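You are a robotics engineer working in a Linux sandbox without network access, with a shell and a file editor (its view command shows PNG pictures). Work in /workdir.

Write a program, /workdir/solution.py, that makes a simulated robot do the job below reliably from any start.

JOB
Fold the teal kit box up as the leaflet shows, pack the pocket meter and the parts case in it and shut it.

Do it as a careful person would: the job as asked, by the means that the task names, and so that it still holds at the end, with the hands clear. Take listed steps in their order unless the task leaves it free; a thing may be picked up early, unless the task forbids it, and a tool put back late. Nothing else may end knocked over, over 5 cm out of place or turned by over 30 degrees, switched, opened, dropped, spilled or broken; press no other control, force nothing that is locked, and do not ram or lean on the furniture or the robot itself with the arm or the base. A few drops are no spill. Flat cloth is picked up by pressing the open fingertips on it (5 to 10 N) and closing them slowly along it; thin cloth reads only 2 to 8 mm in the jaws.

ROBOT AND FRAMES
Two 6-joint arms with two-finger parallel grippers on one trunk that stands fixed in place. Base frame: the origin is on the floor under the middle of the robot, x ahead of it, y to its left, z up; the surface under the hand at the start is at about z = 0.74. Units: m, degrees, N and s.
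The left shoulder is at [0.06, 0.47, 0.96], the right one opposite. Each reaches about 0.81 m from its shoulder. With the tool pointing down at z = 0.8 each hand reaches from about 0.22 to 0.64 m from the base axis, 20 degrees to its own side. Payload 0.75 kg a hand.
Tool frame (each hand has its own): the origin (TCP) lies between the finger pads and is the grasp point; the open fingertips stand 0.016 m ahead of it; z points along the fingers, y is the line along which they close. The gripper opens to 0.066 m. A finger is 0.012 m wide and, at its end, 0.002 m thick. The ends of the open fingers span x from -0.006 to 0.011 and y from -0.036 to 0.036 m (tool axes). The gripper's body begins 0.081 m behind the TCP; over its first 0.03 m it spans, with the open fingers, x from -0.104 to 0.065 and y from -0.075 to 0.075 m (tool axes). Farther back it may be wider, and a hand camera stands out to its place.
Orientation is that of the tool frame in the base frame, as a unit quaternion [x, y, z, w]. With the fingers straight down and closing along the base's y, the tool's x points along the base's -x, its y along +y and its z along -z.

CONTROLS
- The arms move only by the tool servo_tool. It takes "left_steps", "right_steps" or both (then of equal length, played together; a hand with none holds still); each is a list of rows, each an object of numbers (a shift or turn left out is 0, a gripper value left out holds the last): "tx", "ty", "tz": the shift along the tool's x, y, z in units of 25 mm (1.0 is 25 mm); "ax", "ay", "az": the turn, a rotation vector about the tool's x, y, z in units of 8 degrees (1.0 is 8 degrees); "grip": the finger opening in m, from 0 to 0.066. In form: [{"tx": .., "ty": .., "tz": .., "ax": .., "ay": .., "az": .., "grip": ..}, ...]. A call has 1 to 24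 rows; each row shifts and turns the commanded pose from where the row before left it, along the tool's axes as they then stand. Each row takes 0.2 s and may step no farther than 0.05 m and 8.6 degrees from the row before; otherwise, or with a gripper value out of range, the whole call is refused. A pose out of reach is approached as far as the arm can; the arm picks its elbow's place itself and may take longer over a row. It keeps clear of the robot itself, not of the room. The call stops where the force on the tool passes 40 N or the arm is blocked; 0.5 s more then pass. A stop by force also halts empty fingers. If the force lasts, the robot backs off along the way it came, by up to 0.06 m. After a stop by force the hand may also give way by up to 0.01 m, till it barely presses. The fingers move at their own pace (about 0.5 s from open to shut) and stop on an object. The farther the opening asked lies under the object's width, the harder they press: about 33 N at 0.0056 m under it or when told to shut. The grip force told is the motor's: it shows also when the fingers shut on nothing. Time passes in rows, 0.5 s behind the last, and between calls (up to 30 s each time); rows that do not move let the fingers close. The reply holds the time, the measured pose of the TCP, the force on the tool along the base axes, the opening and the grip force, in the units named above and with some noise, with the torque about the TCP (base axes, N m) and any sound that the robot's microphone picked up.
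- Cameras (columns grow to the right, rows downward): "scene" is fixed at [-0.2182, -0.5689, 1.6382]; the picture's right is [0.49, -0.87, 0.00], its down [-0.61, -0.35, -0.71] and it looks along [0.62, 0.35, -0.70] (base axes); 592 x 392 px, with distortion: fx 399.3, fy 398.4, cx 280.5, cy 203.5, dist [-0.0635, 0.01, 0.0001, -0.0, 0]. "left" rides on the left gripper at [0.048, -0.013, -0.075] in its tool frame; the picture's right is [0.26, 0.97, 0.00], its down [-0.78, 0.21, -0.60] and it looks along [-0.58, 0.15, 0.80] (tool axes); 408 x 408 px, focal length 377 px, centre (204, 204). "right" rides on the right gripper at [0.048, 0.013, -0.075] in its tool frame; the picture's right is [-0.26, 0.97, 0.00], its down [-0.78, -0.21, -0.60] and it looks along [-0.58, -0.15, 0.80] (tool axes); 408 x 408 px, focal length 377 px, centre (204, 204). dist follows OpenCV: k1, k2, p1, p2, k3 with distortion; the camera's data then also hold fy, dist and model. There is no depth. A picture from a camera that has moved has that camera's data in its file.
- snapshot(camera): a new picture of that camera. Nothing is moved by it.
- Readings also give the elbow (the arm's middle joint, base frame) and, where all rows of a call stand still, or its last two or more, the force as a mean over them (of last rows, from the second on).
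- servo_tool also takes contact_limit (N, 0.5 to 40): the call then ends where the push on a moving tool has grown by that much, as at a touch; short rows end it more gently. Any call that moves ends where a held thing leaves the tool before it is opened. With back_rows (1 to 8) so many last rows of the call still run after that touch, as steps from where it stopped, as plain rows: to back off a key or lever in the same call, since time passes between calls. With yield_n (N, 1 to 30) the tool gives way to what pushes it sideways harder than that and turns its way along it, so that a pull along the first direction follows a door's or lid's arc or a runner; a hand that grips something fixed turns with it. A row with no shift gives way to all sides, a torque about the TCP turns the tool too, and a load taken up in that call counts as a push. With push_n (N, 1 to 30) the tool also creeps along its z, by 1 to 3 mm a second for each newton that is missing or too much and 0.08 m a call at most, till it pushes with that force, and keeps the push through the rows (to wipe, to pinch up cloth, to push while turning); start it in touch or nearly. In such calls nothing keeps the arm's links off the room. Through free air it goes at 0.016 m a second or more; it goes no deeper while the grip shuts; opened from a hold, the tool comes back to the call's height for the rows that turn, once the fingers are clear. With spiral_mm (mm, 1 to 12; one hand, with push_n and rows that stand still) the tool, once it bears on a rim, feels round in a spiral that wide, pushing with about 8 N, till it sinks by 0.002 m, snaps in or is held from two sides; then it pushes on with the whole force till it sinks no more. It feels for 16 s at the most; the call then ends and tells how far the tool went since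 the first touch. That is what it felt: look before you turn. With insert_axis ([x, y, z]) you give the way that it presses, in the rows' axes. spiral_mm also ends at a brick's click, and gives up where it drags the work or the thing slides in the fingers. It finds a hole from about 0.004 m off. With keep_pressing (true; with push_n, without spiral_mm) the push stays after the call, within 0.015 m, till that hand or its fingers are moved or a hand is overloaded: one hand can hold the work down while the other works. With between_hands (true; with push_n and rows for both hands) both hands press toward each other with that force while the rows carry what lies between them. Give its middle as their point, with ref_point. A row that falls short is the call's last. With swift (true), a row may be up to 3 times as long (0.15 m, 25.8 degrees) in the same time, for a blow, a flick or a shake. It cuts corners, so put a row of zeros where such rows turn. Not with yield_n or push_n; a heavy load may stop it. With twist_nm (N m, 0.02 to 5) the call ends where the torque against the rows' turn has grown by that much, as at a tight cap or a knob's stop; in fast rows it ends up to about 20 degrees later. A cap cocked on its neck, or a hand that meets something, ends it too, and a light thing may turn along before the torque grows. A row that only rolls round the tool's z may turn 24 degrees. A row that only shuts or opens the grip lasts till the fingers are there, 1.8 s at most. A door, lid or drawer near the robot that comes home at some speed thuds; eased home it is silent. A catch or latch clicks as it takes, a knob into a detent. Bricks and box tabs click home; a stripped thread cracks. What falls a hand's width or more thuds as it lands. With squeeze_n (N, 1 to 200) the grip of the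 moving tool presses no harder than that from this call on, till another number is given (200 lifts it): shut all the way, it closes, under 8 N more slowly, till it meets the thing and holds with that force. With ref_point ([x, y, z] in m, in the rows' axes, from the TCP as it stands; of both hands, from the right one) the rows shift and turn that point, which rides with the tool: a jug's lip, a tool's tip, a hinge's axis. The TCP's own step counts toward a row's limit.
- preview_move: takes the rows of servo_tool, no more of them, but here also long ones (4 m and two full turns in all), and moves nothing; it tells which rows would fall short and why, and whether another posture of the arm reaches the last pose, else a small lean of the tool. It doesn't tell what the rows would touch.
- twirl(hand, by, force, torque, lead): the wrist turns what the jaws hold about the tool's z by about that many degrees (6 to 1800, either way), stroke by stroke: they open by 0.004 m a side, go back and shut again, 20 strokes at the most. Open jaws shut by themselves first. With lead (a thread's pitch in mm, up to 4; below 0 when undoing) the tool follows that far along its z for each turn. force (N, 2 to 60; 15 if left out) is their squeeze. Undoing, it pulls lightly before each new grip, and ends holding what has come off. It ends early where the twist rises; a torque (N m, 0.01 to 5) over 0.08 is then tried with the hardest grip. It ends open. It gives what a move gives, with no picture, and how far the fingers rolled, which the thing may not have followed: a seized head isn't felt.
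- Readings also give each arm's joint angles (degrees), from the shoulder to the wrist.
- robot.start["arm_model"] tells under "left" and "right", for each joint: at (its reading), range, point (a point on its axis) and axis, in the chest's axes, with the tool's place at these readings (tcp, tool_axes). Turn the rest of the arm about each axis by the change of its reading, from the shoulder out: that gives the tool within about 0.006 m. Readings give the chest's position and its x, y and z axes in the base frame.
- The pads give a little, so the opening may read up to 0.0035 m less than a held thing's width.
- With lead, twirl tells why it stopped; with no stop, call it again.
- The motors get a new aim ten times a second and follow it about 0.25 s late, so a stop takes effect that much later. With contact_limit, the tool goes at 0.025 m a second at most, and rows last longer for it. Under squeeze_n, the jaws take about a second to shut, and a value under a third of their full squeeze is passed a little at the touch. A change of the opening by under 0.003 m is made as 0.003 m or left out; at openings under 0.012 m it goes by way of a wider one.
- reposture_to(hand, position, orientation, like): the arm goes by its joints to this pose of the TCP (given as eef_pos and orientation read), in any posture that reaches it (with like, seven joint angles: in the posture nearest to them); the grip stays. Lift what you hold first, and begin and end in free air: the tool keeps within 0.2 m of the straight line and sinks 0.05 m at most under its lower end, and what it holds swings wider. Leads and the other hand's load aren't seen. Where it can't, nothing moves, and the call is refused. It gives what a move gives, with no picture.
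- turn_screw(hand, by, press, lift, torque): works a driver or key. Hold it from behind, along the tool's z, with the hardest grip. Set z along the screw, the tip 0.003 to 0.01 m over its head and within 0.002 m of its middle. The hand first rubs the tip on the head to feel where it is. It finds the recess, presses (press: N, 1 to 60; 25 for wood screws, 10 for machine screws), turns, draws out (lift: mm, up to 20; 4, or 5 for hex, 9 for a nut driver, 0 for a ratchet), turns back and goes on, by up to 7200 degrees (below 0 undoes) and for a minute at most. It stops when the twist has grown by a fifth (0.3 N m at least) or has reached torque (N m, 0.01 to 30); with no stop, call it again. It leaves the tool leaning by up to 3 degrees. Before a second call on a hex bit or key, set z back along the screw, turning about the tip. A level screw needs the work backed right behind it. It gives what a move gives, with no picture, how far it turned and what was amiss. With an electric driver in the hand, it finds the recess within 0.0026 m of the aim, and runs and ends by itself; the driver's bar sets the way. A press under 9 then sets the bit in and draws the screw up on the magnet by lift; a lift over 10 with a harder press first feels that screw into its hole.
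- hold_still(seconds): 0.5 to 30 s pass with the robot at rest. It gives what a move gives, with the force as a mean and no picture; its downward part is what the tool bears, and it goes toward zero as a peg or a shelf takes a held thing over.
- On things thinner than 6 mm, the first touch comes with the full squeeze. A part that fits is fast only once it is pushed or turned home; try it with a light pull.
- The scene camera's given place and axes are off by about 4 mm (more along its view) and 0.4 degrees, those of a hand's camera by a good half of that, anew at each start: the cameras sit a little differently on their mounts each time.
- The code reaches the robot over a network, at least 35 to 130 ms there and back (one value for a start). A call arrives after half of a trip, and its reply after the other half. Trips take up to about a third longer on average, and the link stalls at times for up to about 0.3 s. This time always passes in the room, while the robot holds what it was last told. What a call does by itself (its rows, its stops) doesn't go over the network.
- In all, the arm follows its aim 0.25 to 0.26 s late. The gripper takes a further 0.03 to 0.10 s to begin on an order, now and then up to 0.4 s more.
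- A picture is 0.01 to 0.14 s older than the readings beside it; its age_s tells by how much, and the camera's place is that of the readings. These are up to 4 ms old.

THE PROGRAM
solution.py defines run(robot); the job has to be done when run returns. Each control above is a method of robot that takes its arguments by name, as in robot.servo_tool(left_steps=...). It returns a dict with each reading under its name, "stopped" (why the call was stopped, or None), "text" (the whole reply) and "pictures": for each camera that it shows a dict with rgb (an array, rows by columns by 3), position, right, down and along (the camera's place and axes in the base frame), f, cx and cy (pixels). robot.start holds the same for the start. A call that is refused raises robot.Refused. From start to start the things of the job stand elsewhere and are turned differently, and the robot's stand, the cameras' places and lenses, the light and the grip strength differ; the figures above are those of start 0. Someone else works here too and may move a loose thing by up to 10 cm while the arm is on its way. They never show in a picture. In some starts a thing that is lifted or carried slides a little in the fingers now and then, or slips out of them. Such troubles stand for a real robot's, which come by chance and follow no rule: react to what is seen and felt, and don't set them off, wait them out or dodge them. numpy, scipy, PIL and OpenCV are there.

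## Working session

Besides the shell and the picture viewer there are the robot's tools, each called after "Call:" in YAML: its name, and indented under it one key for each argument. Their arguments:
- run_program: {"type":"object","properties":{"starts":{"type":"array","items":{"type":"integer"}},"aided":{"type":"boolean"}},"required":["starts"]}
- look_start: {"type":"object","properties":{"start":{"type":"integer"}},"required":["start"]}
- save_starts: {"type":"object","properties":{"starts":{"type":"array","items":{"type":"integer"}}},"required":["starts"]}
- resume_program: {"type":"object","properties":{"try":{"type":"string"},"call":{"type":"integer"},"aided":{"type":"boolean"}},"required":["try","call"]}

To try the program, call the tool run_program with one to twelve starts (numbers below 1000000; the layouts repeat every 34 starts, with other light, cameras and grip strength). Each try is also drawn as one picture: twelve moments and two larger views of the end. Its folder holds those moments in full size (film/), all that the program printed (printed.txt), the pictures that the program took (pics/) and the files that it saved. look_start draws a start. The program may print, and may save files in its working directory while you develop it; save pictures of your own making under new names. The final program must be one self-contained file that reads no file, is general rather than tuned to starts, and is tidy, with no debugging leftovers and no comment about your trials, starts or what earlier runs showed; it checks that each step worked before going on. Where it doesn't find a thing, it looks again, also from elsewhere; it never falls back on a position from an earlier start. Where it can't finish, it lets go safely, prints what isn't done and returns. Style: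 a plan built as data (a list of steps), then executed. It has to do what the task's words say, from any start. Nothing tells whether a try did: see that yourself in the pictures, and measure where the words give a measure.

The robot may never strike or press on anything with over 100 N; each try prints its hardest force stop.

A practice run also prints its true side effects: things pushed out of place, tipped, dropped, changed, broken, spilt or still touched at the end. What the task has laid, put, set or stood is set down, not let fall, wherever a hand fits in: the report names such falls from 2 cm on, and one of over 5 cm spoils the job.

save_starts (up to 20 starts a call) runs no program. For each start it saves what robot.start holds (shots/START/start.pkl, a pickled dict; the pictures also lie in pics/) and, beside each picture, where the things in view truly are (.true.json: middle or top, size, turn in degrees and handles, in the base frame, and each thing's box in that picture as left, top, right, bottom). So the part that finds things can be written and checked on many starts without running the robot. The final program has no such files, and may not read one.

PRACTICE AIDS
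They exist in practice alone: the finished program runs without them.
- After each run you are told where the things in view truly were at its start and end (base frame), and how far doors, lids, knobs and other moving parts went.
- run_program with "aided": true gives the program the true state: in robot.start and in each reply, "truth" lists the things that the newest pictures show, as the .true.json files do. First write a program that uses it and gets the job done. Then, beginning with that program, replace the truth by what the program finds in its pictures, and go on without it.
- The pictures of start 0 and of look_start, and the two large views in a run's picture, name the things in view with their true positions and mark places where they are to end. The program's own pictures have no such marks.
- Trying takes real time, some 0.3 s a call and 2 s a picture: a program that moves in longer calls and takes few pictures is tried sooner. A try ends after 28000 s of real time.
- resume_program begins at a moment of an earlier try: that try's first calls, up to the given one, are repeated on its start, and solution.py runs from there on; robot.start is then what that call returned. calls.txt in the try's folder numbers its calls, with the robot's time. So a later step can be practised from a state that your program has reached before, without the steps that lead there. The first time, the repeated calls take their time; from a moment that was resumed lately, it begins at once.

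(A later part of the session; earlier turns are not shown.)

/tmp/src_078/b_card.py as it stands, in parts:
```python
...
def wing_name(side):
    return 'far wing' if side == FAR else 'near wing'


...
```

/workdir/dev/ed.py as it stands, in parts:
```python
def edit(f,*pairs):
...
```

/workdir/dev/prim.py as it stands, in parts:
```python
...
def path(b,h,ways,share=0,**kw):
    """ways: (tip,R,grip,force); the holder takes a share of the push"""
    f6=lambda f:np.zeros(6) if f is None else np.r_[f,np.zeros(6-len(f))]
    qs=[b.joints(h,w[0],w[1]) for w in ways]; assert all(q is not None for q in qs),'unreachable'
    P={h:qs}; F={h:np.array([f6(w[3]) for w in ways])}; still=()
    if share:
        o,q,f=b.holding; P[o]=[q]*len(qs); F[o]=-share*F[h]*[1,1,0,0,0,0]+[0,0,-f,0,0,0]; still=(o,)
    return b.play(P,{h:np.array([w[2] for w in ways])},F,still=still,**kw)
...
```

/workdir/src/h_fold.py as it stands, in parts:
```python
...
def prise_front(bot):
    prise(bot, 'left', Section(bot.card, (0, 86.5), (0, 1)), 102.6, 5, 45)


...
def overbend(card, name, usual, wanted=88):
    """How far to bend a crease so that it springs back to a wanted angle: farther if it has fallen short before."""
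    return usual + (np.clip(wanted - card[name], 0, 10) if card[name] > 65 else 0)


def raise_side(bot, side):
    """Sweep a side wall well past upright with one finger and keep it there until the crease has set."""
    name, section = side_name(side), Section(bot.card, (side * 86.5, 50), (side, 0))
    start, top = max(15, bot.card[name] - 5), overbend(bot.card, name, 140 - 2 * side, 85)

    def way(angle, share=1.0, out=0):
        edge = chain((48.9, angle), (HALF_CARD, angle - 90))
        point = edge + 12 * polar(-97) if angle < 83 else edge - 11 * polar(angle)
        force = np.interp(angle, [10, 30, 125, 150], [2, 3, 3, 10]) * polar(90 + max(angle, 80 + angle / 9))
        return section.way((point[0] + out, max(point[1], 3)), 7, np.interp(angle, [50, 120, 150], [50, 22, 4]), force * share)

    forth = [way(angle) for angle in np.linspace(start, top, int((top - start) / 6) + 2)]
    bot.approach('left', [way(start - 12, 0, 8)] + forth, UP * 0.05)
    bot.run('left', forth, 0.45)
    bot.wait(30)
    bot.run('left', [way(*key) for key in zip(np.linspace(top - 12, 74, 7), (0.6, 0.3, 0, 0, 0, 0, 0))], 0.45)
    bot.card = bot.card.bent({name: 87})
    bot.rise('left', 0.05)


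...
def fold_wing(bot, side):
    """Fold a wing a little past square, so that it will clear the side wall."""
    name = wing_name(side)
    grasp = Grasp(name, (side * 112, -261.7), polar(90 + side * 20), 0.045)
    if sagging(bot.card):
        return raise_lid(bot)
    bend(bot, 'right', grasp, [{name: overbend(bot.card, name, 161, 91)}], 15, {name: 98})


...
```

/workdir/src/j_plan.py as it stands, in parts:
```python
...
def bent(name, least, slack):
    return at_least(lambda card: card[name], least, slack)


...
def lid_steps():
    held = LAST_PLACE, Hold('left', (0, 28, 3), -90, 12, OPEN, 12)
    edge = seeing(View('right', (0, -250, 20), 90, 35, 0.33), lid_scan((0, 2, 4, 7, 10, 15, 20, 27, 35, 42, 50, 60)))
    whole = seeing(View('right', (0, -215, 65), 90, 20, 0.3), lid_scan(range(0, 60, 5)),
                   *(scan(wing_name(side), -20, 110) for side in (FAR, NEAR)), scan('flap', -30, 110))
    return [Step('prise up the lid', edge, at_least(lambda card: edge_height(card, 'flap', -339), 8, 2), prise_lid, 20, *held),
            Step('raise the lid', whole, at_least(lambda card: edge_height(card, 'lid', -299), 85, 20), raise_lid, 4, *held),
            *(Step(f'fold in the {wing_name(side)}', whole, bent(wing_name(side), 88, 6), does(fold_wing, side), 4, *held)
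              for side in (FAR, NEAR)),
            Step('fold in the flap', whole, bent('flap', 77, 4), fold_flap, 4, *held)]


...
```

```bash
cd /workdir; for k in 13 22; do grep -E 'fold_wing|bend' runs/082_start$k/verb.txt | grep 'fold_wing' | grep ' r tip' | cut -c1-220; done; cat res
```

```text
#293 811s fold_wing/bend r tip [112.9 -223.3 108.5] err [0.9 0.3 -1.0] F [-3 1 0] w1.8 q [13 43 78 54 80 166] | [0.367 0.028 0.   ] fw=89 wt=89 iw=90 bw=30 lid=11 fs=90 ffe=90 fbe=90 ns=90 nfe=90 nbe=90
#294 816s fold_wing/bend r tip [53.1 -221.2 113.3] err [-0.6 -3.9 -3.5] F [4 4 3] w3.9 q [24 14 126 89 26 -21] | [ 0.366  0.028 -1.   ] fw=89 wt=89 iw=90 bw=32 lid=3 fl=-15 fs=90 fwg=150 ffe=90 fbe=90 ns=90 nfe=90 nbe=90
#296 836s fold_wing/bend r tip [73.3 -232.4 178.0] err [-1.9 -1.7 -1.8] F [-2 0 -10] w30.0 q [22 14 101 35 55 91] | [0.366 0.028 0.   ] fw=89 wt=89 iw=90 bw=31 lid=9 fl=-4 fs=90 fwg=90 ffe=90 fbe=90 ns=90 nfe=90 nbe=90
#301 847s fold_wing/bend r tip [-113.0 -223.7 107.5] err [-1.1 0.9 -0.8] F [1 5 -2] w1.8 q [43 -1 159 152 33 -89] | [0.366 0.028 0.   ] fw=89 wt=89 iw=90 bw=29 lid=11 fl=-4 fs=90 ffe=90 fbe=90 ns=90 nwg=2 nfe=90 nbe=90
#302 852s fold_wing/bend r tip [-54.6 -219.5 116.4] err [-1.0 -0.2 1.7] F [-9 -3 3] w3.6 q [22 17 121 58 61 136] | [0.366 0.028 0.   ] fw=89 wt=89 iw=90 bw=34 fl=-18 fs=90 ffe=90 fbe=90 ns=90 nwg=149 nfe=90 nbe=90
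#304 872s fold_wing/bend r tip [-74.4 -234.3 177.6] err [0.8 -0.2 0.2] F [-1 -0 -10] w30.0 q [31 -6 129 40 48 107] | [0.367 0.029 0.   ] fw=89 wt=89 iw=90 bw=31 lid=8 fl=-7 fs=90 ffe=90 fbe=90 ns=90 nwg=89 nfe=90 nbe=90
#328 944s fold_wing/bend r tip [110.4 -225.0 106.9] err [-1.6 1.5 0.6] F [-11 -1 -1] w1.8 q [13 44 78 49 82 159] | [0.369 0.017 0.   ] fw=89 wt=90 iw=89 bw=31 lid=8 fs=90 ffe=90 fbe=89 ns=90 nfe=90 nbe=91
#329 950s fold_wing/bend r tip [56.5 -224.2 110.1] err [2.8 -3.5 -3.4] F [4 4 2] w4.3 q [23 16 126 88 30 -31] | [0.368 0.017 0.   ] fw=89 wt=90 iw=89 bw=34 fl=-15 fs=90 fwg=148 ffe=90 fbe=89 ns=90 nfe=90 nbe=91
#331 969s fold_wing/bend r tip [73.8 -237.5 174.1] err [-1.4 -0.6 -1.8] F [0 0 -9] w29.7 q [21 15 103 32 55 82] | [0.368 0.017 0.   ] fw=89 wt=90 iw=89 bw=32 lid=5 fl=-4 fs=90 fwg=89 ffe=90 fbe=89 ns=90 nfe=90 nbe=91
#336 981s fold_wing/bend r tip [-112.6 -227.6 103.7] err [-0.6 0.2 -1.0] F [1 3 -6] w1.8 q [40 3 160 141 40 -93] | [0.368 0.017 0.   ] fw=89 wt=90 iw=89 bw=32 fl=-4 fs=90 ffe=90 fbe=89 ns=90 nfe=90 nbe=91
#337 986s fold_wing/bend r tip [-57.9 -224.0 110.8] err [-4.3 -1.7 -1.0] F [-12 -7 3] w3.7 q [21 19 122 53 63 129] | [0.367 0.017 0.   ] fw=89 wt=90 iw=89 lid=-2 fl=-17 fs=90 ffe=90 fbe=89 ns=90 nwg=148 nfe=90 nbe=91
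#339 1006s fold_wing/bend r tip [-74.8 -239.3 174.1] err [0.4 0.4 0.3] F [-1 2 -9] w29.7 q [29 -5 130 37 50 98] | [0.368 0.018 0.   ] fw=89 wt=90 iw=89 bw=32 fl=-6 fs=90 ffe=90 fbe=89 ns=90 nwg=89 nfe=90 nbe=91
#!/usr/bin/env python3
# res RUN_startK CALL : prepare resuming at that call
import sys,pickle
d='/workdir/runs/'+sys.argv[1]
st=[s for s in map(pickle.loads,pickle.load(open(d+'/states.pkl','rb'))) if s['n']==int(sys.argv[2])][-1]
pickle.dump(st,open('/workdir/dev/resume%s.pkl'%d.split('start')[-1],'wb')); print(st['index'],st['what'],st['t'])
```

```bash
cd /workdir; python3 - <<'E'
import sys; sys.path.insert(0,'/workdir/dev')
from ed import edit
edit('h_fold.py',
("""102.6, 5, 45)""","""102.6, 7, 45)"""),
("""140 - 2 * side, 85)""","""140 - 2 * side, 83.5)"""),
("""[{name: overbend(bot.card, name, 161, 91)}]""","""[{name: 161}]"""),
('''"""Fold a wing a little past square, so that it will clear the side wall."""''','''"""Fold a wing as far as the fingers allow, so that it springs back no farther than clears the side wall."""'''))
edit('j_plan.py',("bent(wing_name(side), 88, 6)","bent(wing_name(side), 86.5, 5)"))
E
./mk
```

```text
1931 solution.py
```

Call:
run_program:
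  starts: [1020,1022,1024,1026,1028,1030,1032,1034,1036,1038,1039,1040]
  aided: true

```text
start 1020: the program ran to its end; ended at 1181 s after 421 calls; force stops 0; side effects: none; picture: runs/083_start1020/film.png
truly, at the start (base frame, m): teal kit box middle [0.414, -0.003, 0.742], turned 169.0 degrees; pocket meter middle [0.435, 0.295, 0.748], turned 27.0 degrees; teal kit box inside top [0.413, -0.005, 0.743], turned 169.0 degrees; parts case middle [0.573, -0.283, 0.748], turned -154.0 degrees; teal kit box right front ear middle [0.326, 0.128, 0.742], turned to 0.0 degrees (shut 90.0, open 0.0); teal kit box wall top middle [0.44, 0.133, 0.742], turned to 0.0 degrees (shut 90.0, open 0.0); teal kit box inner wall middle [0.445, 0.16, 0.742], turned to 0.0 degrees (shut 90.0, open 0.0); teal kit box front wall middle [0.434, 0.106, 0.742], turned to 0.0 degrees (shut 90.0, open 0.0); teal kit box right side middle [0.304, 0.017, 0.742], turned to -0.0 degrees (shut 90.0, open 0.0); teal kit box right back ear middle [0.284, -0.091, 0.742], turned to -0.0 degrees (shut 90.0, open 0.0); teal kit box right lid wing middle [0.273, -0.201, 0.741], turned to 0.0 degrees (shut 90.0, open 0.0); teal kit box back wall middle [0.393, -0.113, 0.742], turned to -0.1 degrees (shut 90.0, open 0.0); teal kit box lid middle [0.373, -0.217, 0.741], turned to 0.1 degrees (shut 90.0, open 0.0); teal kit box left front ear middle [0.544, 0.086, 0.742], turned to 0.0 degrees (shut 90.0, open 0.0); teal kit box left back ear middle [0.502, -0.133, 0.742], turned to -0.0 degrees (shut 90.0, open 0.0); teal kit box left side middle [0.523, -0.024, 0.742], turned to -0.0 degrees (shut 90.0, open 0.0)
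truly, at the end (base frame, m): teal kit box middle [0.375, 0.023, 0.741], turned 179.0 degrees; pocket meter middle [0.378, 0.054, 0.751], turned 89.0 degrees; teal kit box inside top [0.375, 0.021, 0.743], turned 179.0 degrees; parts case middle [0.375, -0.018, 0.751], turned 89.0 degrees; orange pulley middle [0.351, 0.475, 0.762], turned 180.0 degrees; pulley rest middle [0.35, 0.475, 0.745], turned -90.0 degrees; teal kit box wall top middle [0.377, 0.107, 0.791], turned to 88.2 degrees (shut 90.0, open 0.0); teal kit box front wall middle [0.377, 0.11, 0.766], turned to 89.4 degrees (shut 90.0, open 0.0); white bearing post middle [0.461, 0.567, 0.773], turned -90.0 degrees; teal kit box back wall middle [0.373, -0.063, 0.766], turned to 90.3 degrees (shut 90.0, open 0.0); teal kit box right back ear middle [0.314, -0.059, 0.766], turned to 89.8 degrees (shut 90.0, open 0.0); teal kit box left back ear middle [0.432, -0.061, 0.766], turned to 89.8 degrees (shut 90.0, open 0.0); motor parts holder middle [0.425, 0.595, 0.75], turned -90.0 degrees; teal kit box lid middle [0.375, 0.018, 0.788], turned to 91.7 degrees (shut 90.0, open 0.0); teal kit box right side middle [0.288, 0.025, 0.766], turned to 89.4 degrees (shut 90.0, open 0.0); teal kit box right lid wing middle [0.292, 0.023, 0.769], turned to 88.4 degrees (shut 90.0, open 0.0)
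truly, parts that move: teal kit box right front ear turns from 90 (shut) to 0 (open) degrees: 0 at the start, -26.4 to 152.2 on the way, 89.6 at the end; teal kit box wall top turns from 90 (shut) to 0 (open) degrees: 0 at the start, -0.2 to 98 on the way, 88.2 at the end; teal kit box inner wall turns from 90 (shut) to 0 (open) degrees: 0 at the start, -0.1 to 109.3 on the way, 90.9 at the end; teal kit box front wall turns from 90 (shut) to 0 (open) degrees: 0 at the start, -2 to 90.5 on the way, 89.4 at the end; teal kit box right side turns from 90 (shut) to 0 (open) degrees: -0 at the start, -0 to 145.6 on the way, 89.4 at the end; teal kit box right back ear turns from 90 (shut) to 0 (open) degrees: -0 at the start, -26.3 to 152.8 on the way, 89.8 at the end; teal kit box right lid wing turns from 90 (shut) to 0 (open) degrees: 0 at the start, 0 to 148.1 on the way, 88.4 at the end; teal kit box back wall turns from 90 (shut) to 0 (open) degrees: -0.1 at the start, -1.1 to 90.5 on the way, 90.3 at the end

start 1022: the program ran to its end; ended at 1190 s after 421 calls; force stops 0; side effects: none; picture: runs/083_start1022/film.png
truly, at the start (base frame, m): teal kit box middle [0.425, -0.064, 0.741], turned 157.0 degrees; pocket meter middle [0.312, 0.273, 0.748], turned 66.0 degrees; teal kit box inside top [0.424, -0.066, 0.743], turned 157.0 degrees; parts case middle [0.357, -0.4, 0.751], turned -47.0 degrees; teal kit box right front ear middle [0.367, 0.083, 0.742], turned to -0.0 degrees (shut 90.0, open 0.0); teal kit box right side middle [0.322, -0.02, 0.742], turned to -0.0 degrees (shut 90.0, open 0.0); teal kit box front wall middle [0.468, 0.038, 0.741], turned to -0.0 degrees (shut 90.0, open 0.0); teal kit box wall top middle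 [0.479, 0.064, 0.741], turned to -0.0 degrees (shut 90.0, open 0.0); teal kit box left lid wing middle [0.431, -0.306, 0.742], turned to 0.0 degrees (shut 90.0, open 0.0); teal kit box inner wall middle [0.49, 0.089, 0.741], turned to -0.0 degrees (shut 90.0, open 0.0); teal kit box left back ear middle [0.483, -0.209, 0.741], turned to 0.0 degrees (shut 90.0, open 0.0); teal kit box lid middle [0.339, -0.264, 0.742], turned to 0.0 degrees (shut 90.0, open 0.0); teal kit box right back ear middle [0.279, -0.122, 0.741], turned to 0.0 degrees (shut 90.0, open 0.0); teal kit box lid flap middle [0.299, -0.357, 0.741], turned to -0.0 degrees (shut 90.0, open 0.0); teal kit box back wall middle [0.381, -0.166, 0.741], turned to -0.0 degrees (shut 90.0, open 0.0); teal kit box left front ear middle [0.571, -0.004, 0.742], turned to 0.0 degrees (shut 90.0, open 0.0)
truly, at the end (base frame, m): teal kit box middle [0.366, 0.02, 0.741], turned 178.0 degrees; pocket meter middle [0.364, 0.051, 0.751], turned 89.0 degrees; teal kit box inside top [0.366, 0.018, 0.743], turned 178.0 degrees; parts case middle [0.362, -0.02, 0.751], turned -92.0 degrees; orange pulley middle [0.351, 0.475, 0.762], turned 180.0 degrees; pulley rest middle [0.35, 0.475, 0.745], turned -90.0 degrees; teal kit box wall top middle [0.368, 0.104, 0.791], turned to 89.8 degrees (shut 90.0, open 0.0); teal kit box front wall middle [0.368, 0.107, 0.766], turned to 89.4 degrees (shut 90.0, open 0.0); white bearing cap middle [0.389, 0.567, 0.762], turned -90.0 degrees; blue thumb nut middle [0.3, 0.56, 0.747], turned -90.0 degrees; white bearing post middle [0.461, 0.567, 0.773], turned -90.0 degrees; teal kit box back wall middle [0.363, -0.066, 0.766], turned to 90.0 degrees (shut 90.0, open 0.0);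 teal kit box right back ear middle [0.304, -0.061, 0.766], turned to 90.0 degrees (shut 90.0, open 0.0); teal kit box left back ear middle [0.423, -0.065, 0.766], turned to 89.6 degrees (shut 90.0, open 0.0); green brush holder middle [0.384, 0.623, 0.777], turned -90.0 degrees; motor parts holder middle [0.425, 0.595, 0.75], turned -90.0 degrees
truly, parts that move: teal kit box right front ear turns from 90 (shut) to 0 (open) degrees: -0 at the start, -26.3 to 151.8 on the way, 89.6 at the end; teal kit box right side turns from 90 (shut) to 0 (open) degrees: -0 at the start, -0 to 145.6 on the way, 89.5 at the end; teal kit box front wall turns from 90 (shut) to 0 (open) degrees: -0 at the start, -1.7 to 90.5 on the way, 89.4 at the end; teal kit box wall top turns from 90 (shut) to 0 (open) degrees: -0 at the start, -0.2 to 98.1 on the way, 89.8 at the end; teal kit box left lid wing turns from 90 (shut) to 0 (open) degrees: 0 at the start, -0.3 to 146.9 on the way, 87.9 at the end; teal kit box inner wall turns from 90 (shut) to 0 (open) degrees: -0 at the start, -0.1 to 110 on the way, 89.4 at the end; teal kit box left back ear turns from 90 (shut) to 0 (open) degrees: 0 at the start, -27.9 to 149.2 on the way, 89.6 at the end; teal kit box lid turns from 90 (shut) to 0 (open) degrees: 0 at the start, -4.8 to 92.3 on the way, 92.3 at the end

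start 1024: the program ran to its end; ended at 1211 s after 417 calls; force stops 0; side effects: none; picture: runs/083_start1024/film.png
truly, at the start (base frame, m): teal kit box middle [0.385, 0.005, 0.742], turned 153.0 degrees; pocket meter middle [0.395, 0.318, 0.748], turned 79.0 degrees; teal kit box inside top [0.384, 0.003, 0.743], turned 153.0 degrees; parts case middle [0.532, -0.318, 0.748], turned 147.0 degrees; teal kit box left back ear middle [0.433, -0.145, 0.742], turned to -0.0 degrees (shut 90.0, open 0.0); teal kit box left lid wing middle [0.374, -0.238, 0.741], turned to 0.0 degrees (shut 90.0, open 0.0); teal kit box back wall middle [0.334, -0.094, 0.742], turned to -0.1 degrees (shut 90.0, open 0.0); teal kit box lid middle [0.285, -0.189, 0.741], turned to 0.1 degrees (shut 90.0, open 0.0); teal kit box right front ear middle [0.337, 0.155, 0.742], turned to 0.0 degrees (shut 90.0, open 0.0); teal kit box right side middle [0.286, 0.055, 0.742], turned to -0.0 degrees (shut 90.0, open 0.0); teal kit box left side middle [0.484, -0.046, 0.742], turned to -0.0 degrees (shut 90.0, open 0.0); teal kit box front wall middle [0.435, 0.104, 0.742], turned to 0.0 degrees (shut 90.0, open 0.0); teal kit box wall top middle [0.448, 0.128, 0.742], turned to 0.0 degrees (shut 90.0, open 0.0); teal kit box lid flap middle [0.239, -0.279, 0.741], turned to -0.0 degrees (shut 90.0, open 0.0); teal kit box inner wall middle [0.461, 0.153, 0.742], turned to 0.0 degrees (shut 90.0, open 0.0); teal kit box right lid wing middle [0.194, -0.146, 0.741], turned to 0.0 degrees (shut 90.0, open 0.0)
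truly, at the end (base frame, m): teal kit box middle [0.37, 0.028, 0.741], turned -179.0 degrees; pocket meter middle [0.368, 0.058, 0.751], turned -90.0 degrees; teal kit box inside top [0.37, 0.026, 0.743], turned -179.0 degrees; parts case middle [0.367, -0.013, 0.751], turned -89.0 degrees; orange pulley middle [0.401, 0.475, 0.762], turned 180.0 degrees; pulley rest middle [0.4, 0.475, 0.745], turned -90.0 degrees; teal kit box wall top middle [0.369, 0.111, 0.791], turned to 88.7 degrees (shut 90.0, open 0.0); teal kit box front wall middle [0.368, 0.115, 0.766], turned to 89.4 degrees (shut 90.0, open 0.0); teal kit box back wall middle [0.371, -0.058, 0.766], turned to 90.4 degrees (shut 90.0, open 0.0); teal kit box right back ear middle [0.312, -0.056, 0.766], turned to 91.5 degrees (shut 90.0, open 0.0); teal kit box left back ear middle [0.431, -0.054, 0.766], turned to 91.5 degrees (shut 90.0, open 0.0); teal kit box lid middle [0.37, 0.023, 0.787], turned to 91.9 degrees (shut 90.0, open 0.0); teal kit box right side middle [0.283, 0.026, 0.766], turned to 89.5 degrees (shut 90.0, open 0.0); teal kit box left side middle [0.457, 0.029, 0.766], turned to 89.5 degrees (shut 90.0, open 0.0)
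truly, parts that move: teal kit box left back ear turns from 90 (shut) to 0 (open) degrees: -0 at the start, -24.5 to 149.7 on the way, 91.5 at the end; teal kit box left lid wing turns from 90 (shut) to 0 (open) degrees: 0 at the start, 0 to 146.5 on the way, 87.9 at the end; teal kit box back wall turns from 90 (shut) to 0 (open) degrees: -0.1 at the start, -1.2 to 90.5 on the way, 90.4 at the end; teal kit box lid turns from 90 (shut) to 0 (open) degrees: 0.1 at the start, -12.2 to 91.9 on the way, 91.9 at the end; teal kit box right front ear turns from 90 (shut) to 0 (open) degrees: 0 at the start, -27.4 to 152.9 on the way, 89.6 at the end; teal kit box right side turns from 90 (shut) to 0 (open) degrees: -0 at the start, -0 to 146 on the way, 89.5 at the end; teal kit box left side turns from 90 (shut) to 0 (open) degrees: -0 at the start, -0 to 145 on the way, 89.5 at the end; teal kit box front wall turns from 90 (shut) to 0 (open) degrees: 0 at the start, -1.1 to 90.5 on the way, 89.4 at the end

start 1026: the program ran to its end; ended at 1228 s after 424 calls; force stops 0; side effects: none; picture: runs/083_start1026/film.png
truly, at the start (base frame, m): teal kit box middle [0.382, -0.029, 0.741], turned -169.0 degrees; pocket meter middle [0.553, 0.288, 0.748], turned -118.0 degrees; teal kit box inside top [0.382, -0.03, 0.743], turned -169.0 degrees; parts case middle [0.375, -0.41, 0.75], turned -45.0 degrees; teal kit box front wall middle [0.361, 0.081, 0.741], turned to 0.0 degrees (shut 90.0, open 0.0); teal kit box wall top middle [0.356, 0.108, 0.741], turned to 0.0 degrees (shut 90.0, open 0.0); teal kit box inner wall middle [0.351, 0.135, 0.741], turned to 0.0 degrees (shut 90.0, open 0.0); teal kit box right front ear middle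 [0.252, 0.061, 0.742], turned to 0.0 degrees (shut 90.0, open 0.0); teal kit box right back ear middle [0.293, -0.158, 0.741], turned to 0.0 degrees (shut 90.0, open 0.0); teal kit box left front ear middle [0.47, 0.103, 0.741], turned to -0.0 degrees (shut 90.0, open 0.0); teal kit box back wall middle [0.402, -0.138, 0.741], turned to -0.0 degrees (shut 90.0, open 0.0); teal kit box right lid wing middle [0.323, -0.264, 0.742], turned to 0.0 degrees (shut 90.0, open 0.0); teal kit box right side middle [0.272, -0.049, 0.741], turned to 0.0 degrees (shut 90.0, open 0.0); teal kit box lid middle [0.422, -0.242, 0.742], turned to 0.0 degrees (shut 90.0, open 0.0); teal kit box left side middle [0.491, -0.008, 0.741], turned to -0.0 degrees (shut 90.0, open 0.0); teal kit box left back ear middle [0.511, -0.117, 0.741], turned to 0.0 degrees (shut 90.0, open 0.0)
truly, at the end (base frame, m): teal kit box middle [0.366, 0.032, 0.741], turned 180.0 degrees; pocket meter middle [0.369, 0.06, 0.751], turned -90.0 degrees; teal kit box inside top [0.366, 0.03, 0.743], turned 180.0 degrees; parts case middle [0.368, -0.007, 0.751], turned -90.0 degrees; orange pulley middle [0.401, 0.475, 0.762], turned 180.0 degrees; pulley rest middle [0.4, 0.475, 0.745], turned -90.0 degrees; teal kit box wall top middle [0.366, 0.115, 0.791], turned to 88.9 degrees (shut 90.0, open 0.0); teal kit box front wall middle [0.366, 0.119, 0.766], turned to 89.4 degrees (shut 90.0, open 0.0); blue thumb nut middle [0.35, 0.56, 0.747], turned -90.0 degrees; white bearing cap middle [0.439, 0.567, 0.762], turned -90.0 degrees; teal kit box back wall middle [0.365, -0.056, 0.766], turned to 87.4 degrees (shut 90.0, open 0.0); teal kit box right back ear middle [0.306, -0.051, 0.766], turned to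 89.4 degrees (shut 90.0, open 0.0); teal kit box left back ear middle [0.425, -0.052, 0.766], turned to 89.4 degrees (shut 90.0, open 0.0); white bearing post middle [0.511, 0.567, 0.773], turned -90.0 degrees; teal kit box lid middle [0.366, 0.025, 0.791], turned to 92.4 degrees (shut 90.0, open 0.0); green brush holder middle [0.434, 0.623, 0.777], turned -90.0 degrees
truly, parts that move: teal kit box front wall turns from 90 (shut) to 0 (open) degrees: 0 at the start, -1.2 to 90.6 on the way, 89.4 at the end; teal kit box wall top turns from 90 (shut) to 0 (open) degrees: 0 at the start, -0.3 to 97.7 on the way, 88.9 at the end; teal kit box inner wall turns from 90 (shut) to 0 (open) degrees: 0 at the start, -1.6 to 110.3 on the way, 90.2 at the end; teal kit box right front ear turns from 90 (shut) to 0 (open) degrees: 0 at the start, -36.6 to 153.8 on the way, 89.6 at the end; teal kit box right back ear turns from 90 (shut) to 0 (open) degrees: 0 at the start, -36.6 to 150.7 on the way, 89.4 at the end; teal kit box left front ear turns from 90 (shut) to 0 (open) degrees: -0 at the start, -36.5 to 150.2 on the way, 89.6 at the end; teal kit box back wall turns from 90 (shut) to 0 (open) degrees: -0 at the start, -2.2 to 90.5 on the way, 87.4 at the end; teal kit box right lid wing turns from 90 (shut) to 0 (open) degrees: 0 at the start, 0 to 148.8 on the way, 88.7 at the end

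start 1028: the program ran to its end; ended at 1238 s after 440 calls; force stops 0; side effects: none; picture: runs/083_start1028/film.png
truly, at the start (base frame, m): teal kit box middle [0.393, 0.009, 0.741], turned -155.0 degrees; pocket meter middle [0.494, 0.345, 0.748], turned 0.0 degrees; teal kit box inside top [0.394, 0.008, 0.743], turned -155.0 degrees; parts case middle [0.342, -0.35, 0.748], turned -139.0 degrees; teal kit box right back ear middle [0.34, -0.138, 0.741], turned to 0.0 degrees (shut 90.0, open 0.0); teal kit box back wall middle [0.44, -0.091, 0.741], turned to -0.0 degrees (shut 90.0, open 0.0); teal kit box right lid wing middle [0.395, -0.233, 0.741], turned to 0.0 degrees (shut 90.0, open 0.0); teal kit box lid middle [0.485, -0.187, 0.741], turned to 0.0 degrees (shut 90.0, open 0.0); teal kit box right side middle [0.292, -0.038, 0.741], turned to 0.0 degrees (shut 90.0, open 0.0); teal kit box left back ear middle [0.54, -0.043, 0.741], turned to 0.0 degrees (shut 90.0, open 0.0); teal kit box left lid wing middle [0.578, -0.147, 0.741], turned to 0.0 degrees (shut 90.0, open 0.0); teal kit box lid flap middle [0.529, -0.279, 0.741], turned to 0.0 degrees (shut 90.0, open 0.0); teal kit box left side middle [0.494, 0.057, 0.741], turned to 0.0 degrees (shut 90.0, open 0.0); teal kit box right front ear middle [0.245, 0.064, 0.741], turned to -0.0 degrees (shut 90.0, open 0.0); teal kit box front wall middle [0.346, 0.11, 0.741], turned to -0.0 degrees (shut 90.0, open 0.0); teal kit box inner wall middle [0.322, 0.16, 0.741], turned to 0.0 degrees (shut 90.0, open 0.0)
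truly, at the end (base frame, m): teal kit box middle [0.368, 0.017, 0.741], turned -178.0 degrees; pocket meter middle [0.365, 0.048, 0.751], turned -88.0 degrees; teal kit box inside top [0.368, 0.016, 0.743], turned -178.0 degrees; parts case middle [0.37, -0.024, 0.751], turned -88.0 degrees; teal kit box wall top middle [0.365, 0.101, 0.791], turned to 87.9 degrees (shut 90.0, open 0.0); teal kit box front wall middle [0.365, 0.104, 0.766], turned to 89.4 degrees (shut 90.0, open 0.0); teal kit box right back ear middle [0.312, -0.068, 0.766], turned to 89.9 degrees (shut 90.0, open 0.0); teal kit box back wall middle [0.371, -0.069, 0.766], turned to 90.4 degrees (shut 90.0, open 0.0); teal kit box left back ear middle [0.43, -0.064, 0.766], turned to 89.9 degrees (shut 90.0, open 0.0); teal kit box lid middle [0.368, 0.013, 0.787], turned to 91.9 degrees (shut 90.0, open 0.0); teal kit box right side middle [0.281, 0.014, 0.766], turned to 89.5 degrees (shut 90.0, open 0.0); teal kit box right lid wing middle [0.285, 0.012, 0.768], turned to 88.1 degrees (shut 90.0, open 0.0); teal kit box left side middle [0.455, 0.021, 0.766], turned to 89.5 degrees (shut 90.0, open 0.0)
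truly, parts that move: teal kit box right back ear turns from 90 (shut) to 0 (open) degrees: 0 at the start, -27.9 to 153.5 on the way, 89.9 at the end; teal kit box back wall turns from 90 (shut) to 0 (open) degrees: -0 at the start, -1.4 to 90.5 on the way, 90.4 at the end; teal kit box right lid wing turns from 90 (shut) to 0 (open) degrees: 0 at the start, 0 to 147.6 on the way, 88.1 at the end; teal kit box lid turns from 90 (shut) to 0 (open) degrees: 0 at the start, -13.2 to 91.9 on the way, 91.9 at the end; teal kit box right side turns from 90 (shut) to 0 (open) degrees: 0 at the start, 0 to 146.7 on the way, 89.5 at the end; teal kit box left back ear turns from 90 (shut) to 0 (open) degrees: 0 at the start, -13.2 to 149.6 on the way, 89.9 at the end; teal kit box left lid wing turns from 90 (shut) to 0 (open) degrees: 0 at the start, -0.4 to 146.3 on the way, 87.9 at the end; teal kit box lid flap turns from 90 (shut) to 0 (open) degrees: 0 at the start, -16.4 to 137.8 on the way, 88.3 at the end

start 1030: the program ran to its end; ended at 992 s after 345 calls; force stops 4, the hardest at 58 N; side effects: none; picture: runs/083_start1030/film.png
truly, at the start (base frame, m): teal kit box middle [0.385, 0.093, 0.741], turned 151.0 degrees; pocket meter middle [0.499, 0.487, 0.748], turned 151.0 degrees; teal kit box inside top [0.384, 0.091, 0.743], turned 151.0 degrees; parts case middle [0.465, -0.24, 0.748], turned 11.0 degrees; teal kit box back wall middle [0.33, -0.004, 0.741], turned to -0.0 degrees (shut 90.0, open 0.0); teal kit box left back ear middle [0.427, -0.058, 0.741], turned to 0.0 degrees (shut 90.0, open 0.0); teal kit box lid middle [0.278, -0.097, 0.741], turned to -0.0 degrees (shut 90.0, open 0.0); teal kit box left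 lid wing middle [0.364, -0.149, 0.741], turned to 0.0 degrees (shut 90.0, open 0.0); teal kit box inner wall middle [0.467, 0.238, 0.741], turned to -0.0 degrees (shut 90.0, open 0.0); teal kit box right back ear middle [0.234, 0.051, 0.741], turned to 0.0 degrees (shut 90.0, open 0.0); teal kit box left side middle [0.482, 0.038, 0.741], turned to 0.0 degrees (shut 90.0, open 0.0); teal kit box right lid wing middle [0.188, -0.05, 0.741], turned to 0.0 degrees (shut 90.0, open 0.0); teal kit box wall top middle [0.453, 0.214, 0.741], turned to -0.0 degrees (shut 90.0, open 0.0); teal kit box right front ear middle [0.343, 0.245, 0.741], turned to -0.0 degrees (shut 90.0, open 0.0); teal kit box lid flap middle [0.228, -0.185, 0.741], turned to 0.0 degrees (shut 90.0, open 0.0); teal kit box front wall middle [0.44, 0.189, 0.741], turned to -0.0 degrees (shut 90.0, open 0.0)
truly, at the end (base frame, m): teal kit box middle [0.365, 0.024, 0.742], turned -180.0 degrees; pocket meter middle [0.499, 0.487, 0.748], turned 151.0 degrees; teal kit box inside top [0.365, 0.023, 0.743], turned -180.0 degrees; parts case middle [0.505, -0.342, 0.748], turned 0.0 degrees; teal kit box lid flap middle [0.368, -0.294, 0.752], turned to 0.7 degrees (shut 90.0, open 0.0); teal kit box lid middle [0.367, -0.193, 0.746], turned to 3.3 degrees (shut 90.0, open 0.0); teal kit box right lid wing middle [0.266, -0.197, 0.746], turned to 0.1 degrees (shut 90.0, open 0.0); teal kit box left lid wing middle [0.468, -0.195, 0.746], turned to 0.1 degrees (shut 90.0, open 0.0); teal kit box wall top middle [0.365, 0.108, 0.791], turned to 87.7 degrees (shut 90.0, open 0.0); teal kit box front wall middle [0.365, 0.111, 0.766], turned to 89.4 degrees (shut 90.0, open 0.0); teal kit box back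 wall middle [0.366, -0.087, 0.742], turned to -0.0 degrees (shut 90.0, open 0.0); teal kit box right back ear middle [0.307, -0.059, 0.766], turned to 90.7 degrees (shut 90.0, open 0.0); teal kit box left back ear middle [0.425, -0.059, 0.766], turned to 88.7 degrees (shut 90.0, open 0.0); orange pulley middle [0.401, 0.625, 0.762], turned 180.0 degrees; teal kit box right side middle [0.279, 0.024, 0.766], turned to 89.3 degrees (shut 90.0, open 0.0); pulley rest middle [0.4, 0.625, 0.745], turned -90.0 degrees
truly, parts that move: teal kit box back wall turns from 90 (shut) to 0 (open) degrees: -0 at the start, -1.9 to 0.2 on the way, -0 at the end; teal kit box left back ear turns from 90 (shut) to 0 (open) degrees: 0 at the start, -30 to 149.3 on the way, 88.7 at the end; teal kit box lid turns from 90 (shut) to 0 (open) degrees: -0 at the start, -0.2 to 3.3 on the way, 3.3 at the end; teal kit box left lid wing turns from 90 (shut) to 0 (open) degrees: 0 at the start, 0 to 0.2 on the way, 0.1 at the end; teal kit box inner wall turns from 90 (shut) to 0 (open) degrees: -0 at the start, -0.2 to 108.8 on the way, 91.5 at the end; teal kit box right back ear turns from 90 (shut) to 0 (open) degrees: 0 at the start, -22 to 152.5 on the way, 90.7 at the end; teal kit box left side turns from 90 (shut) to 0 (open) degrees: 0 at the start, 0 to 147.2 on the way, 89.7 at the end; teal kit box right lid wing turns from 90 (shut) to 0 (open) degrees: 0 at the start, 0 to 0.1 on the way, 0.1 at the end

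start 1032: the program ran to its end; ended at 1121 s after 396 calls; force stops 0; side effects: none; picture: runs/083_start1032/film.png
truly, at the start (base frame, m): teal kit box middle [0.454, 0.021, 0.741], turned -170.0 degrees; pocket meter middle [0.393, 0.313, 0.748], turned 97.0 degrees; teal kit box inside top [0.454, 0.019, 0.743], turned -170.0 degrees; parts case middle [0.502, -0.398, 0.748], turned -163.0 degrees; teal kit box front wall middle [0.434, 0.131, 0.741], turned to -0.0 degrees (shut 90.0, open 0.0); teal kit box wall top middle [0.429, 0.158, 0.741], turned to -0.0 degrees (shut 90.0, open 0.0); teal kit box right lid wing middle [0.394, -0.214, 0.741], turned to 0.0 degrees (shut 90.0, open 0.0); teal kit box inner wall middle [0.424, 0.185, 0.741], turned to 0.0 degrees (shut 90.0, open 0.0); teal kit box right back ear middle [0.365, -0.108, 0.741], turned to 0.0 degrees (shut 90.0, open 0.0); teal kit box right front ear middle [0.325, 0.112, 0.741], turned to -0.0 degrees (shut 90.0, open 0.0); teal kit box lid middle [0.493, -0.193, 0.741], turned to 0.0 degrees (shut 90.0, open 0.0); teal kit box back wall middle [0.474, -0.088, 0.741], turned to -0.0 degrees (shut 90.0, open 0.0); teal kit box right side middle [0.345, 0.001, 0.741], turned to 0.0 degrees (shut 90.0, open 0.0); teal kit box left front ear middle [0.543, 0.151, 0.741], turned to -0.0 degrees (shut 90.0, open 0.0); teal kit box lid flap middle [0.511, -0.293, 0.741], turned to 0.0 degrees (shut 90.0, open 0.0); teal kit box left side middle [0.563, 0.041, 0.741], turned to 0.0 degrees (shut 90.0, open 0.0)
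truly, at the end (base frame, m): teal kit box middle [0.369, 0.019, 0.741], turned 180.0 degrees; pocket meter middle [0.365, 0.049, 0.751], turned -90.0 degrees; teal kit box inside top [0.369, 0.017, 0.743], turned 180.0 degrees; parts case middle [0.372, -0.021, 0.751], turned 90.0 degrees; teal kit box wall top middle [0.369, 0.102, 0.791], turned to 88.3 degrees (shut 90.0, open 0.0); teal kit box front wall middle [0.369, 0.106, 0.766], turned to 89.4 degrees (shut 90.0, open 0.0); teal kit box lid flap middle [0.369, 0.094, 0.773], turned to 87.7 degrees (shut 90.0, open 0.0); blue thumb nut middle [0.35, 0.56, 0.747], turned -90.0 degrees; white bearing cap middle [0.439, 0.567, 0.762], turned -90.0 degrees; teal kit box back wall middle [0.369, -0.069, 0.766], turned to 87.3 degrees (shut 90.0, open 0.0); teal kit box right back ear middle [0.31, -0.065, 0.766], turned to 89.4 degrees (shut 90.0, open 0.0); teal kit box left back ear middle [0.428, -0.065, 0.766], turned to 89.4 degrees (shut 90.0, open 0.0); white bearing post middle [0.511, 0.567, 0.773], turned -90.0 degrees; green brush holder middle [0.434, 0.623, 0.777], turned -90.0 degrees; motor parts holder middle [0.475, 0.595, 0.75], turned -90.0 degrees; field coil middle [0.345, 0.635, 0.753], turned -90.0 degrees
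truly, parts that move: teal kit box front wall turns from 90 (shut) to 0 (open) degrees: -0 at the start, -1.4 to 90.6 on the way, 89.4 at the end; teal kit box wall top turns from 90 (shut) to 0 (open) degrees: -0 at the start, -0.2 to 97 on the way, 88.3 at the end; teal kit box right lid wing turns from 90 (shut) to 0 (open) degrees: 0 at the start, 0 to 148.3 on the way, 88.2 at the end; teal kit box inner wall turns from 90 (shut) to 0 (open) degrees: 0 at the start, -0.2 to 109.1 on the way, 90.9 at the end; teal kit box right back ear turns from 90 (shut) to 0 (open) degrees: 0 at the start, -27.9 to 153.1 on the way, 89.4 at the end; teal kit box right front ear turns from 90 (shut) to 0 (open) degrees: -0 at the start, -27.9 to 152.1 on the way, 89.6 at the end; teal kit box lid turns from 90 (shut) to 0 (open) degrees: 0 at the start, -2.2 to 92.5 on the way, 91.8 at the end; teal kit box back wall turns from 90 (shut) to 0 (open) degrees: -0 at the start, -1.7 to 90.5 on the way, 87.3 at the end

start 1034: the program ran to its end; ended at 1187 s after 418 calls; force stops 0; side effects: none; picture: runs/083_start1034/film.png
truly, at the start (base frame, m): teal kit box middle [0.425, -0.041, 0.741], turned 156.0 degrees; pocket meter middle [0.352, 0.311, 0.748], turned -23.0 degrees; teal kit box inside top [0.424, -0.043, 0.743], turned 156.0 degrees; parts case middle [0.332, -0.399, 0.75], turned -150.0 degrees; teal kit box right front ear middle [0.369, 0.107, 0.741], turned to -0.0 degrees (shut 90.0, open 0.0); teal kit box right side middle [0.323, 0.004, 0.741], turned to -0.0 degrees (shut 90.0, open 0.0); teal kit box back wall middle [0.379, -0.143, 0.741], turned to 0.0 degrees (shut 90.0, open 0.0); teal kit box lid middle [0.336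, -0.24, 0.742], turned to 0.0 degrees (shut 90.0, open 0.0); teal kit box left back ear middle [0.481, -0.188, 0.741], turned to 0.0 degrees (shut 90.0, open 0.0); teal kit box front wall middle [0.47, 0.06, 0.741], turned to -0.0 degrees (shut 90.0, open 0.0); teal kit box wall top middle [0.482, 0.086, 0.741], turned to 0.0 degrees (shut 90.0, open 0.0); teal kit box left lid wing middle [0.427, -0.284, 0.742], turned to 0.0 degrees (shut 90.0, open 0.0); teal kit box right back ear middle [0.278, -0.097, 0.741], turned to 0.0 degrees (shut 90.0, open 0.0); teal kit box inner wall middle [0.493, 0.111, 0.741], turned to 0.0 degrees (shut 90.0, open 0.0); teal kit box right lid wing middle [0.242, -0.201, 0.742], turned to 0.0 degrees (shut 90.0, open 0.0); teal kit box left side middle [0.526, -0.087, 0.741], turned to 0.0 degrees (shut 90.0, open 0.0)
truly, at the end (base frame, m): teal kit box middle [0.365, 0.02, 0.741], turned -180.0 degrees; pocket meter middle [0.364, 0.049, 0.751], turned 91.0 degrees; teal kit box inside top [0.365, 0.018, 0.743], turned -180.0 degrees; parts case middle [0.364, -0.023, 0.751], turned -90.0 degrees; teal kit box wall top middle [0.365, 0.103, 0.791], turned to 88.3 degrees (shut 90.0, open 0.0); teal kit box front wall middle [0.365, 0.107, 0.766], turned to 89.4 degrees (shut 90.0, open 0.0); teal kit box lid flap middle [0.365, 0.095, 0.768], turned to 86.2 degrees (shut 90.0, open 0.0); white bearing post middle [0.461, 0.567, 0.773], turned -90.0 degrees; teal kit box back wall middle [0.365, -0.068, 0.766], turned to 87.5 degrees (shut 90.0, open 0.0); teal kit box right back ear middle [0.306, -0.064, 0.766], turned to 89.4 degrees (shut 90.0, open 0.0); teal kit box left back ear middle [0.424, -0.063, 0.766], turned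 to 89.4 degrees (shut 90.0, open 0.0); green brush holder middle [0.384, 0.623, 0.777], turned -90.0 degrees; motor parts holder middle [0.425, 0.595, 0.75], turned -90.0 degrees; blue pole shoe middle [0.457, 0.623, 0.804], turned -90.0 degrees; field coil middle [0.295, 0.635, 0.753], turned -90.0 degrees; teal kit box lid middle [0.365, 0.013, 0.789], turned to 93.5 degrees (shut 90.0, open 0.0)
truly, parts that move: teal kit box right front ear turns from 90 (shut) to 0 (open) degrees: -0 at the start, -27.9 to 153 on the way, 89.6 at the end; teal kit box right side turns from 90 (shut) to 0 (open) degrees: -0 at the start, -0 to 146.2 on the way, 89.7 at the end; teal kit box back wall turns from 90 (shut) to 0 (open) degrees: 0 at the start, -2.1 to 90.5 on the way, 87.5 at the end; teal kit box lid turns from 90 (shut) to 0 (open) degrees: 0 at the start, -0.2 to 94 on the way, 93.5 at the end; teal kit box left back ear turns from 90 (shut) to 0 (open) degrees: 0 at the start, -27.9 to 149.6 on the way, 89.4 at the end; teal kit box front wall turns from 90 (shut) to 0 (open) degrees: -0 at the start, -1.6 to 90.5 on the way, 89.4 at the end; teal kit box wall top turns from 90 (shut) to 0 (open) degrees: 0 at the start, -0.1 to 98 on the way, 88.3 at the end; teal kit box left lid wing turns from 90 (shut) to 0 (open) degrees: 0 at the start, -0.1 to 147.2 on the way, 87.9 at the end

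start 1036: the program ran to its end; ended at 1222 s after 414 calls; force stops 0; side effects: none; picture: runs/083_start1036/film.png
truly, at the start (base frame, m): teal kit box middle [0.446, 0.045, 0.741], turned -175.0 degrees; pocket meter middle [0.487, 0.415, 0.748], turned -166.0 degrees; teal kit box inside top [0.446, 0.044, 0.743], turned -175.0 degrees; parts case middle [0.311, -0.306, 0.748], turned -79.0 degrees; teal kit box right back ear middle [0.346, -0.075, 0.741], turned to 0.0 degrees (shut 90.0, open 0.0); teal kit box right lid wing middle [0.366, -0.184, 0.741], turned to 0.0 degrees (shut 90.0, open 0.0); teal kit box right front ear middle [0.325, 0.147, 0.741], turned to -0.0 degrees (shut 90.0, open 0.0); teal kit box back wall middle [0.457, -0.066, 0.741], turned to -0.0 degrees (shut 90.0, open 0.0); teal kit box lid middle [0.467, -0.171, 0.741], turned to 0.0 degrees (shut 90.0, open 0.0); teal kit box right side middle [0.336, 0.035, 0.741], turned to 0.0 degrees (shut 90.0, open 0.0); teal kit box front wall middle [0.436, 0.156, 0.741], turned to -0.0 degrees (shut 90.0, open 0.0); teal kit box wall top middle [0.433, 0.184, 0.741], turned to -0.0 degrees (shut 90.0, open 0.0); teal kit box inner wall middle [0.431, 0.211, 0.741], turned to 0.0 degrees (shut 90.0, open 0.0); teal kit box lid flap middle [0.476, -0.272, 0.741], turned to 0.0 degrees (shut 90.0, open 0.0); teal kit box left lid wing middle [0.568, -0.165, 0.741], turned to 0.0 degrees (shut 90.0, open 0.0); teal kit box left back ear middle [0.567, -0.055, 0.741], turned to 0.0 degrees (shut 90.0, open 0.0)
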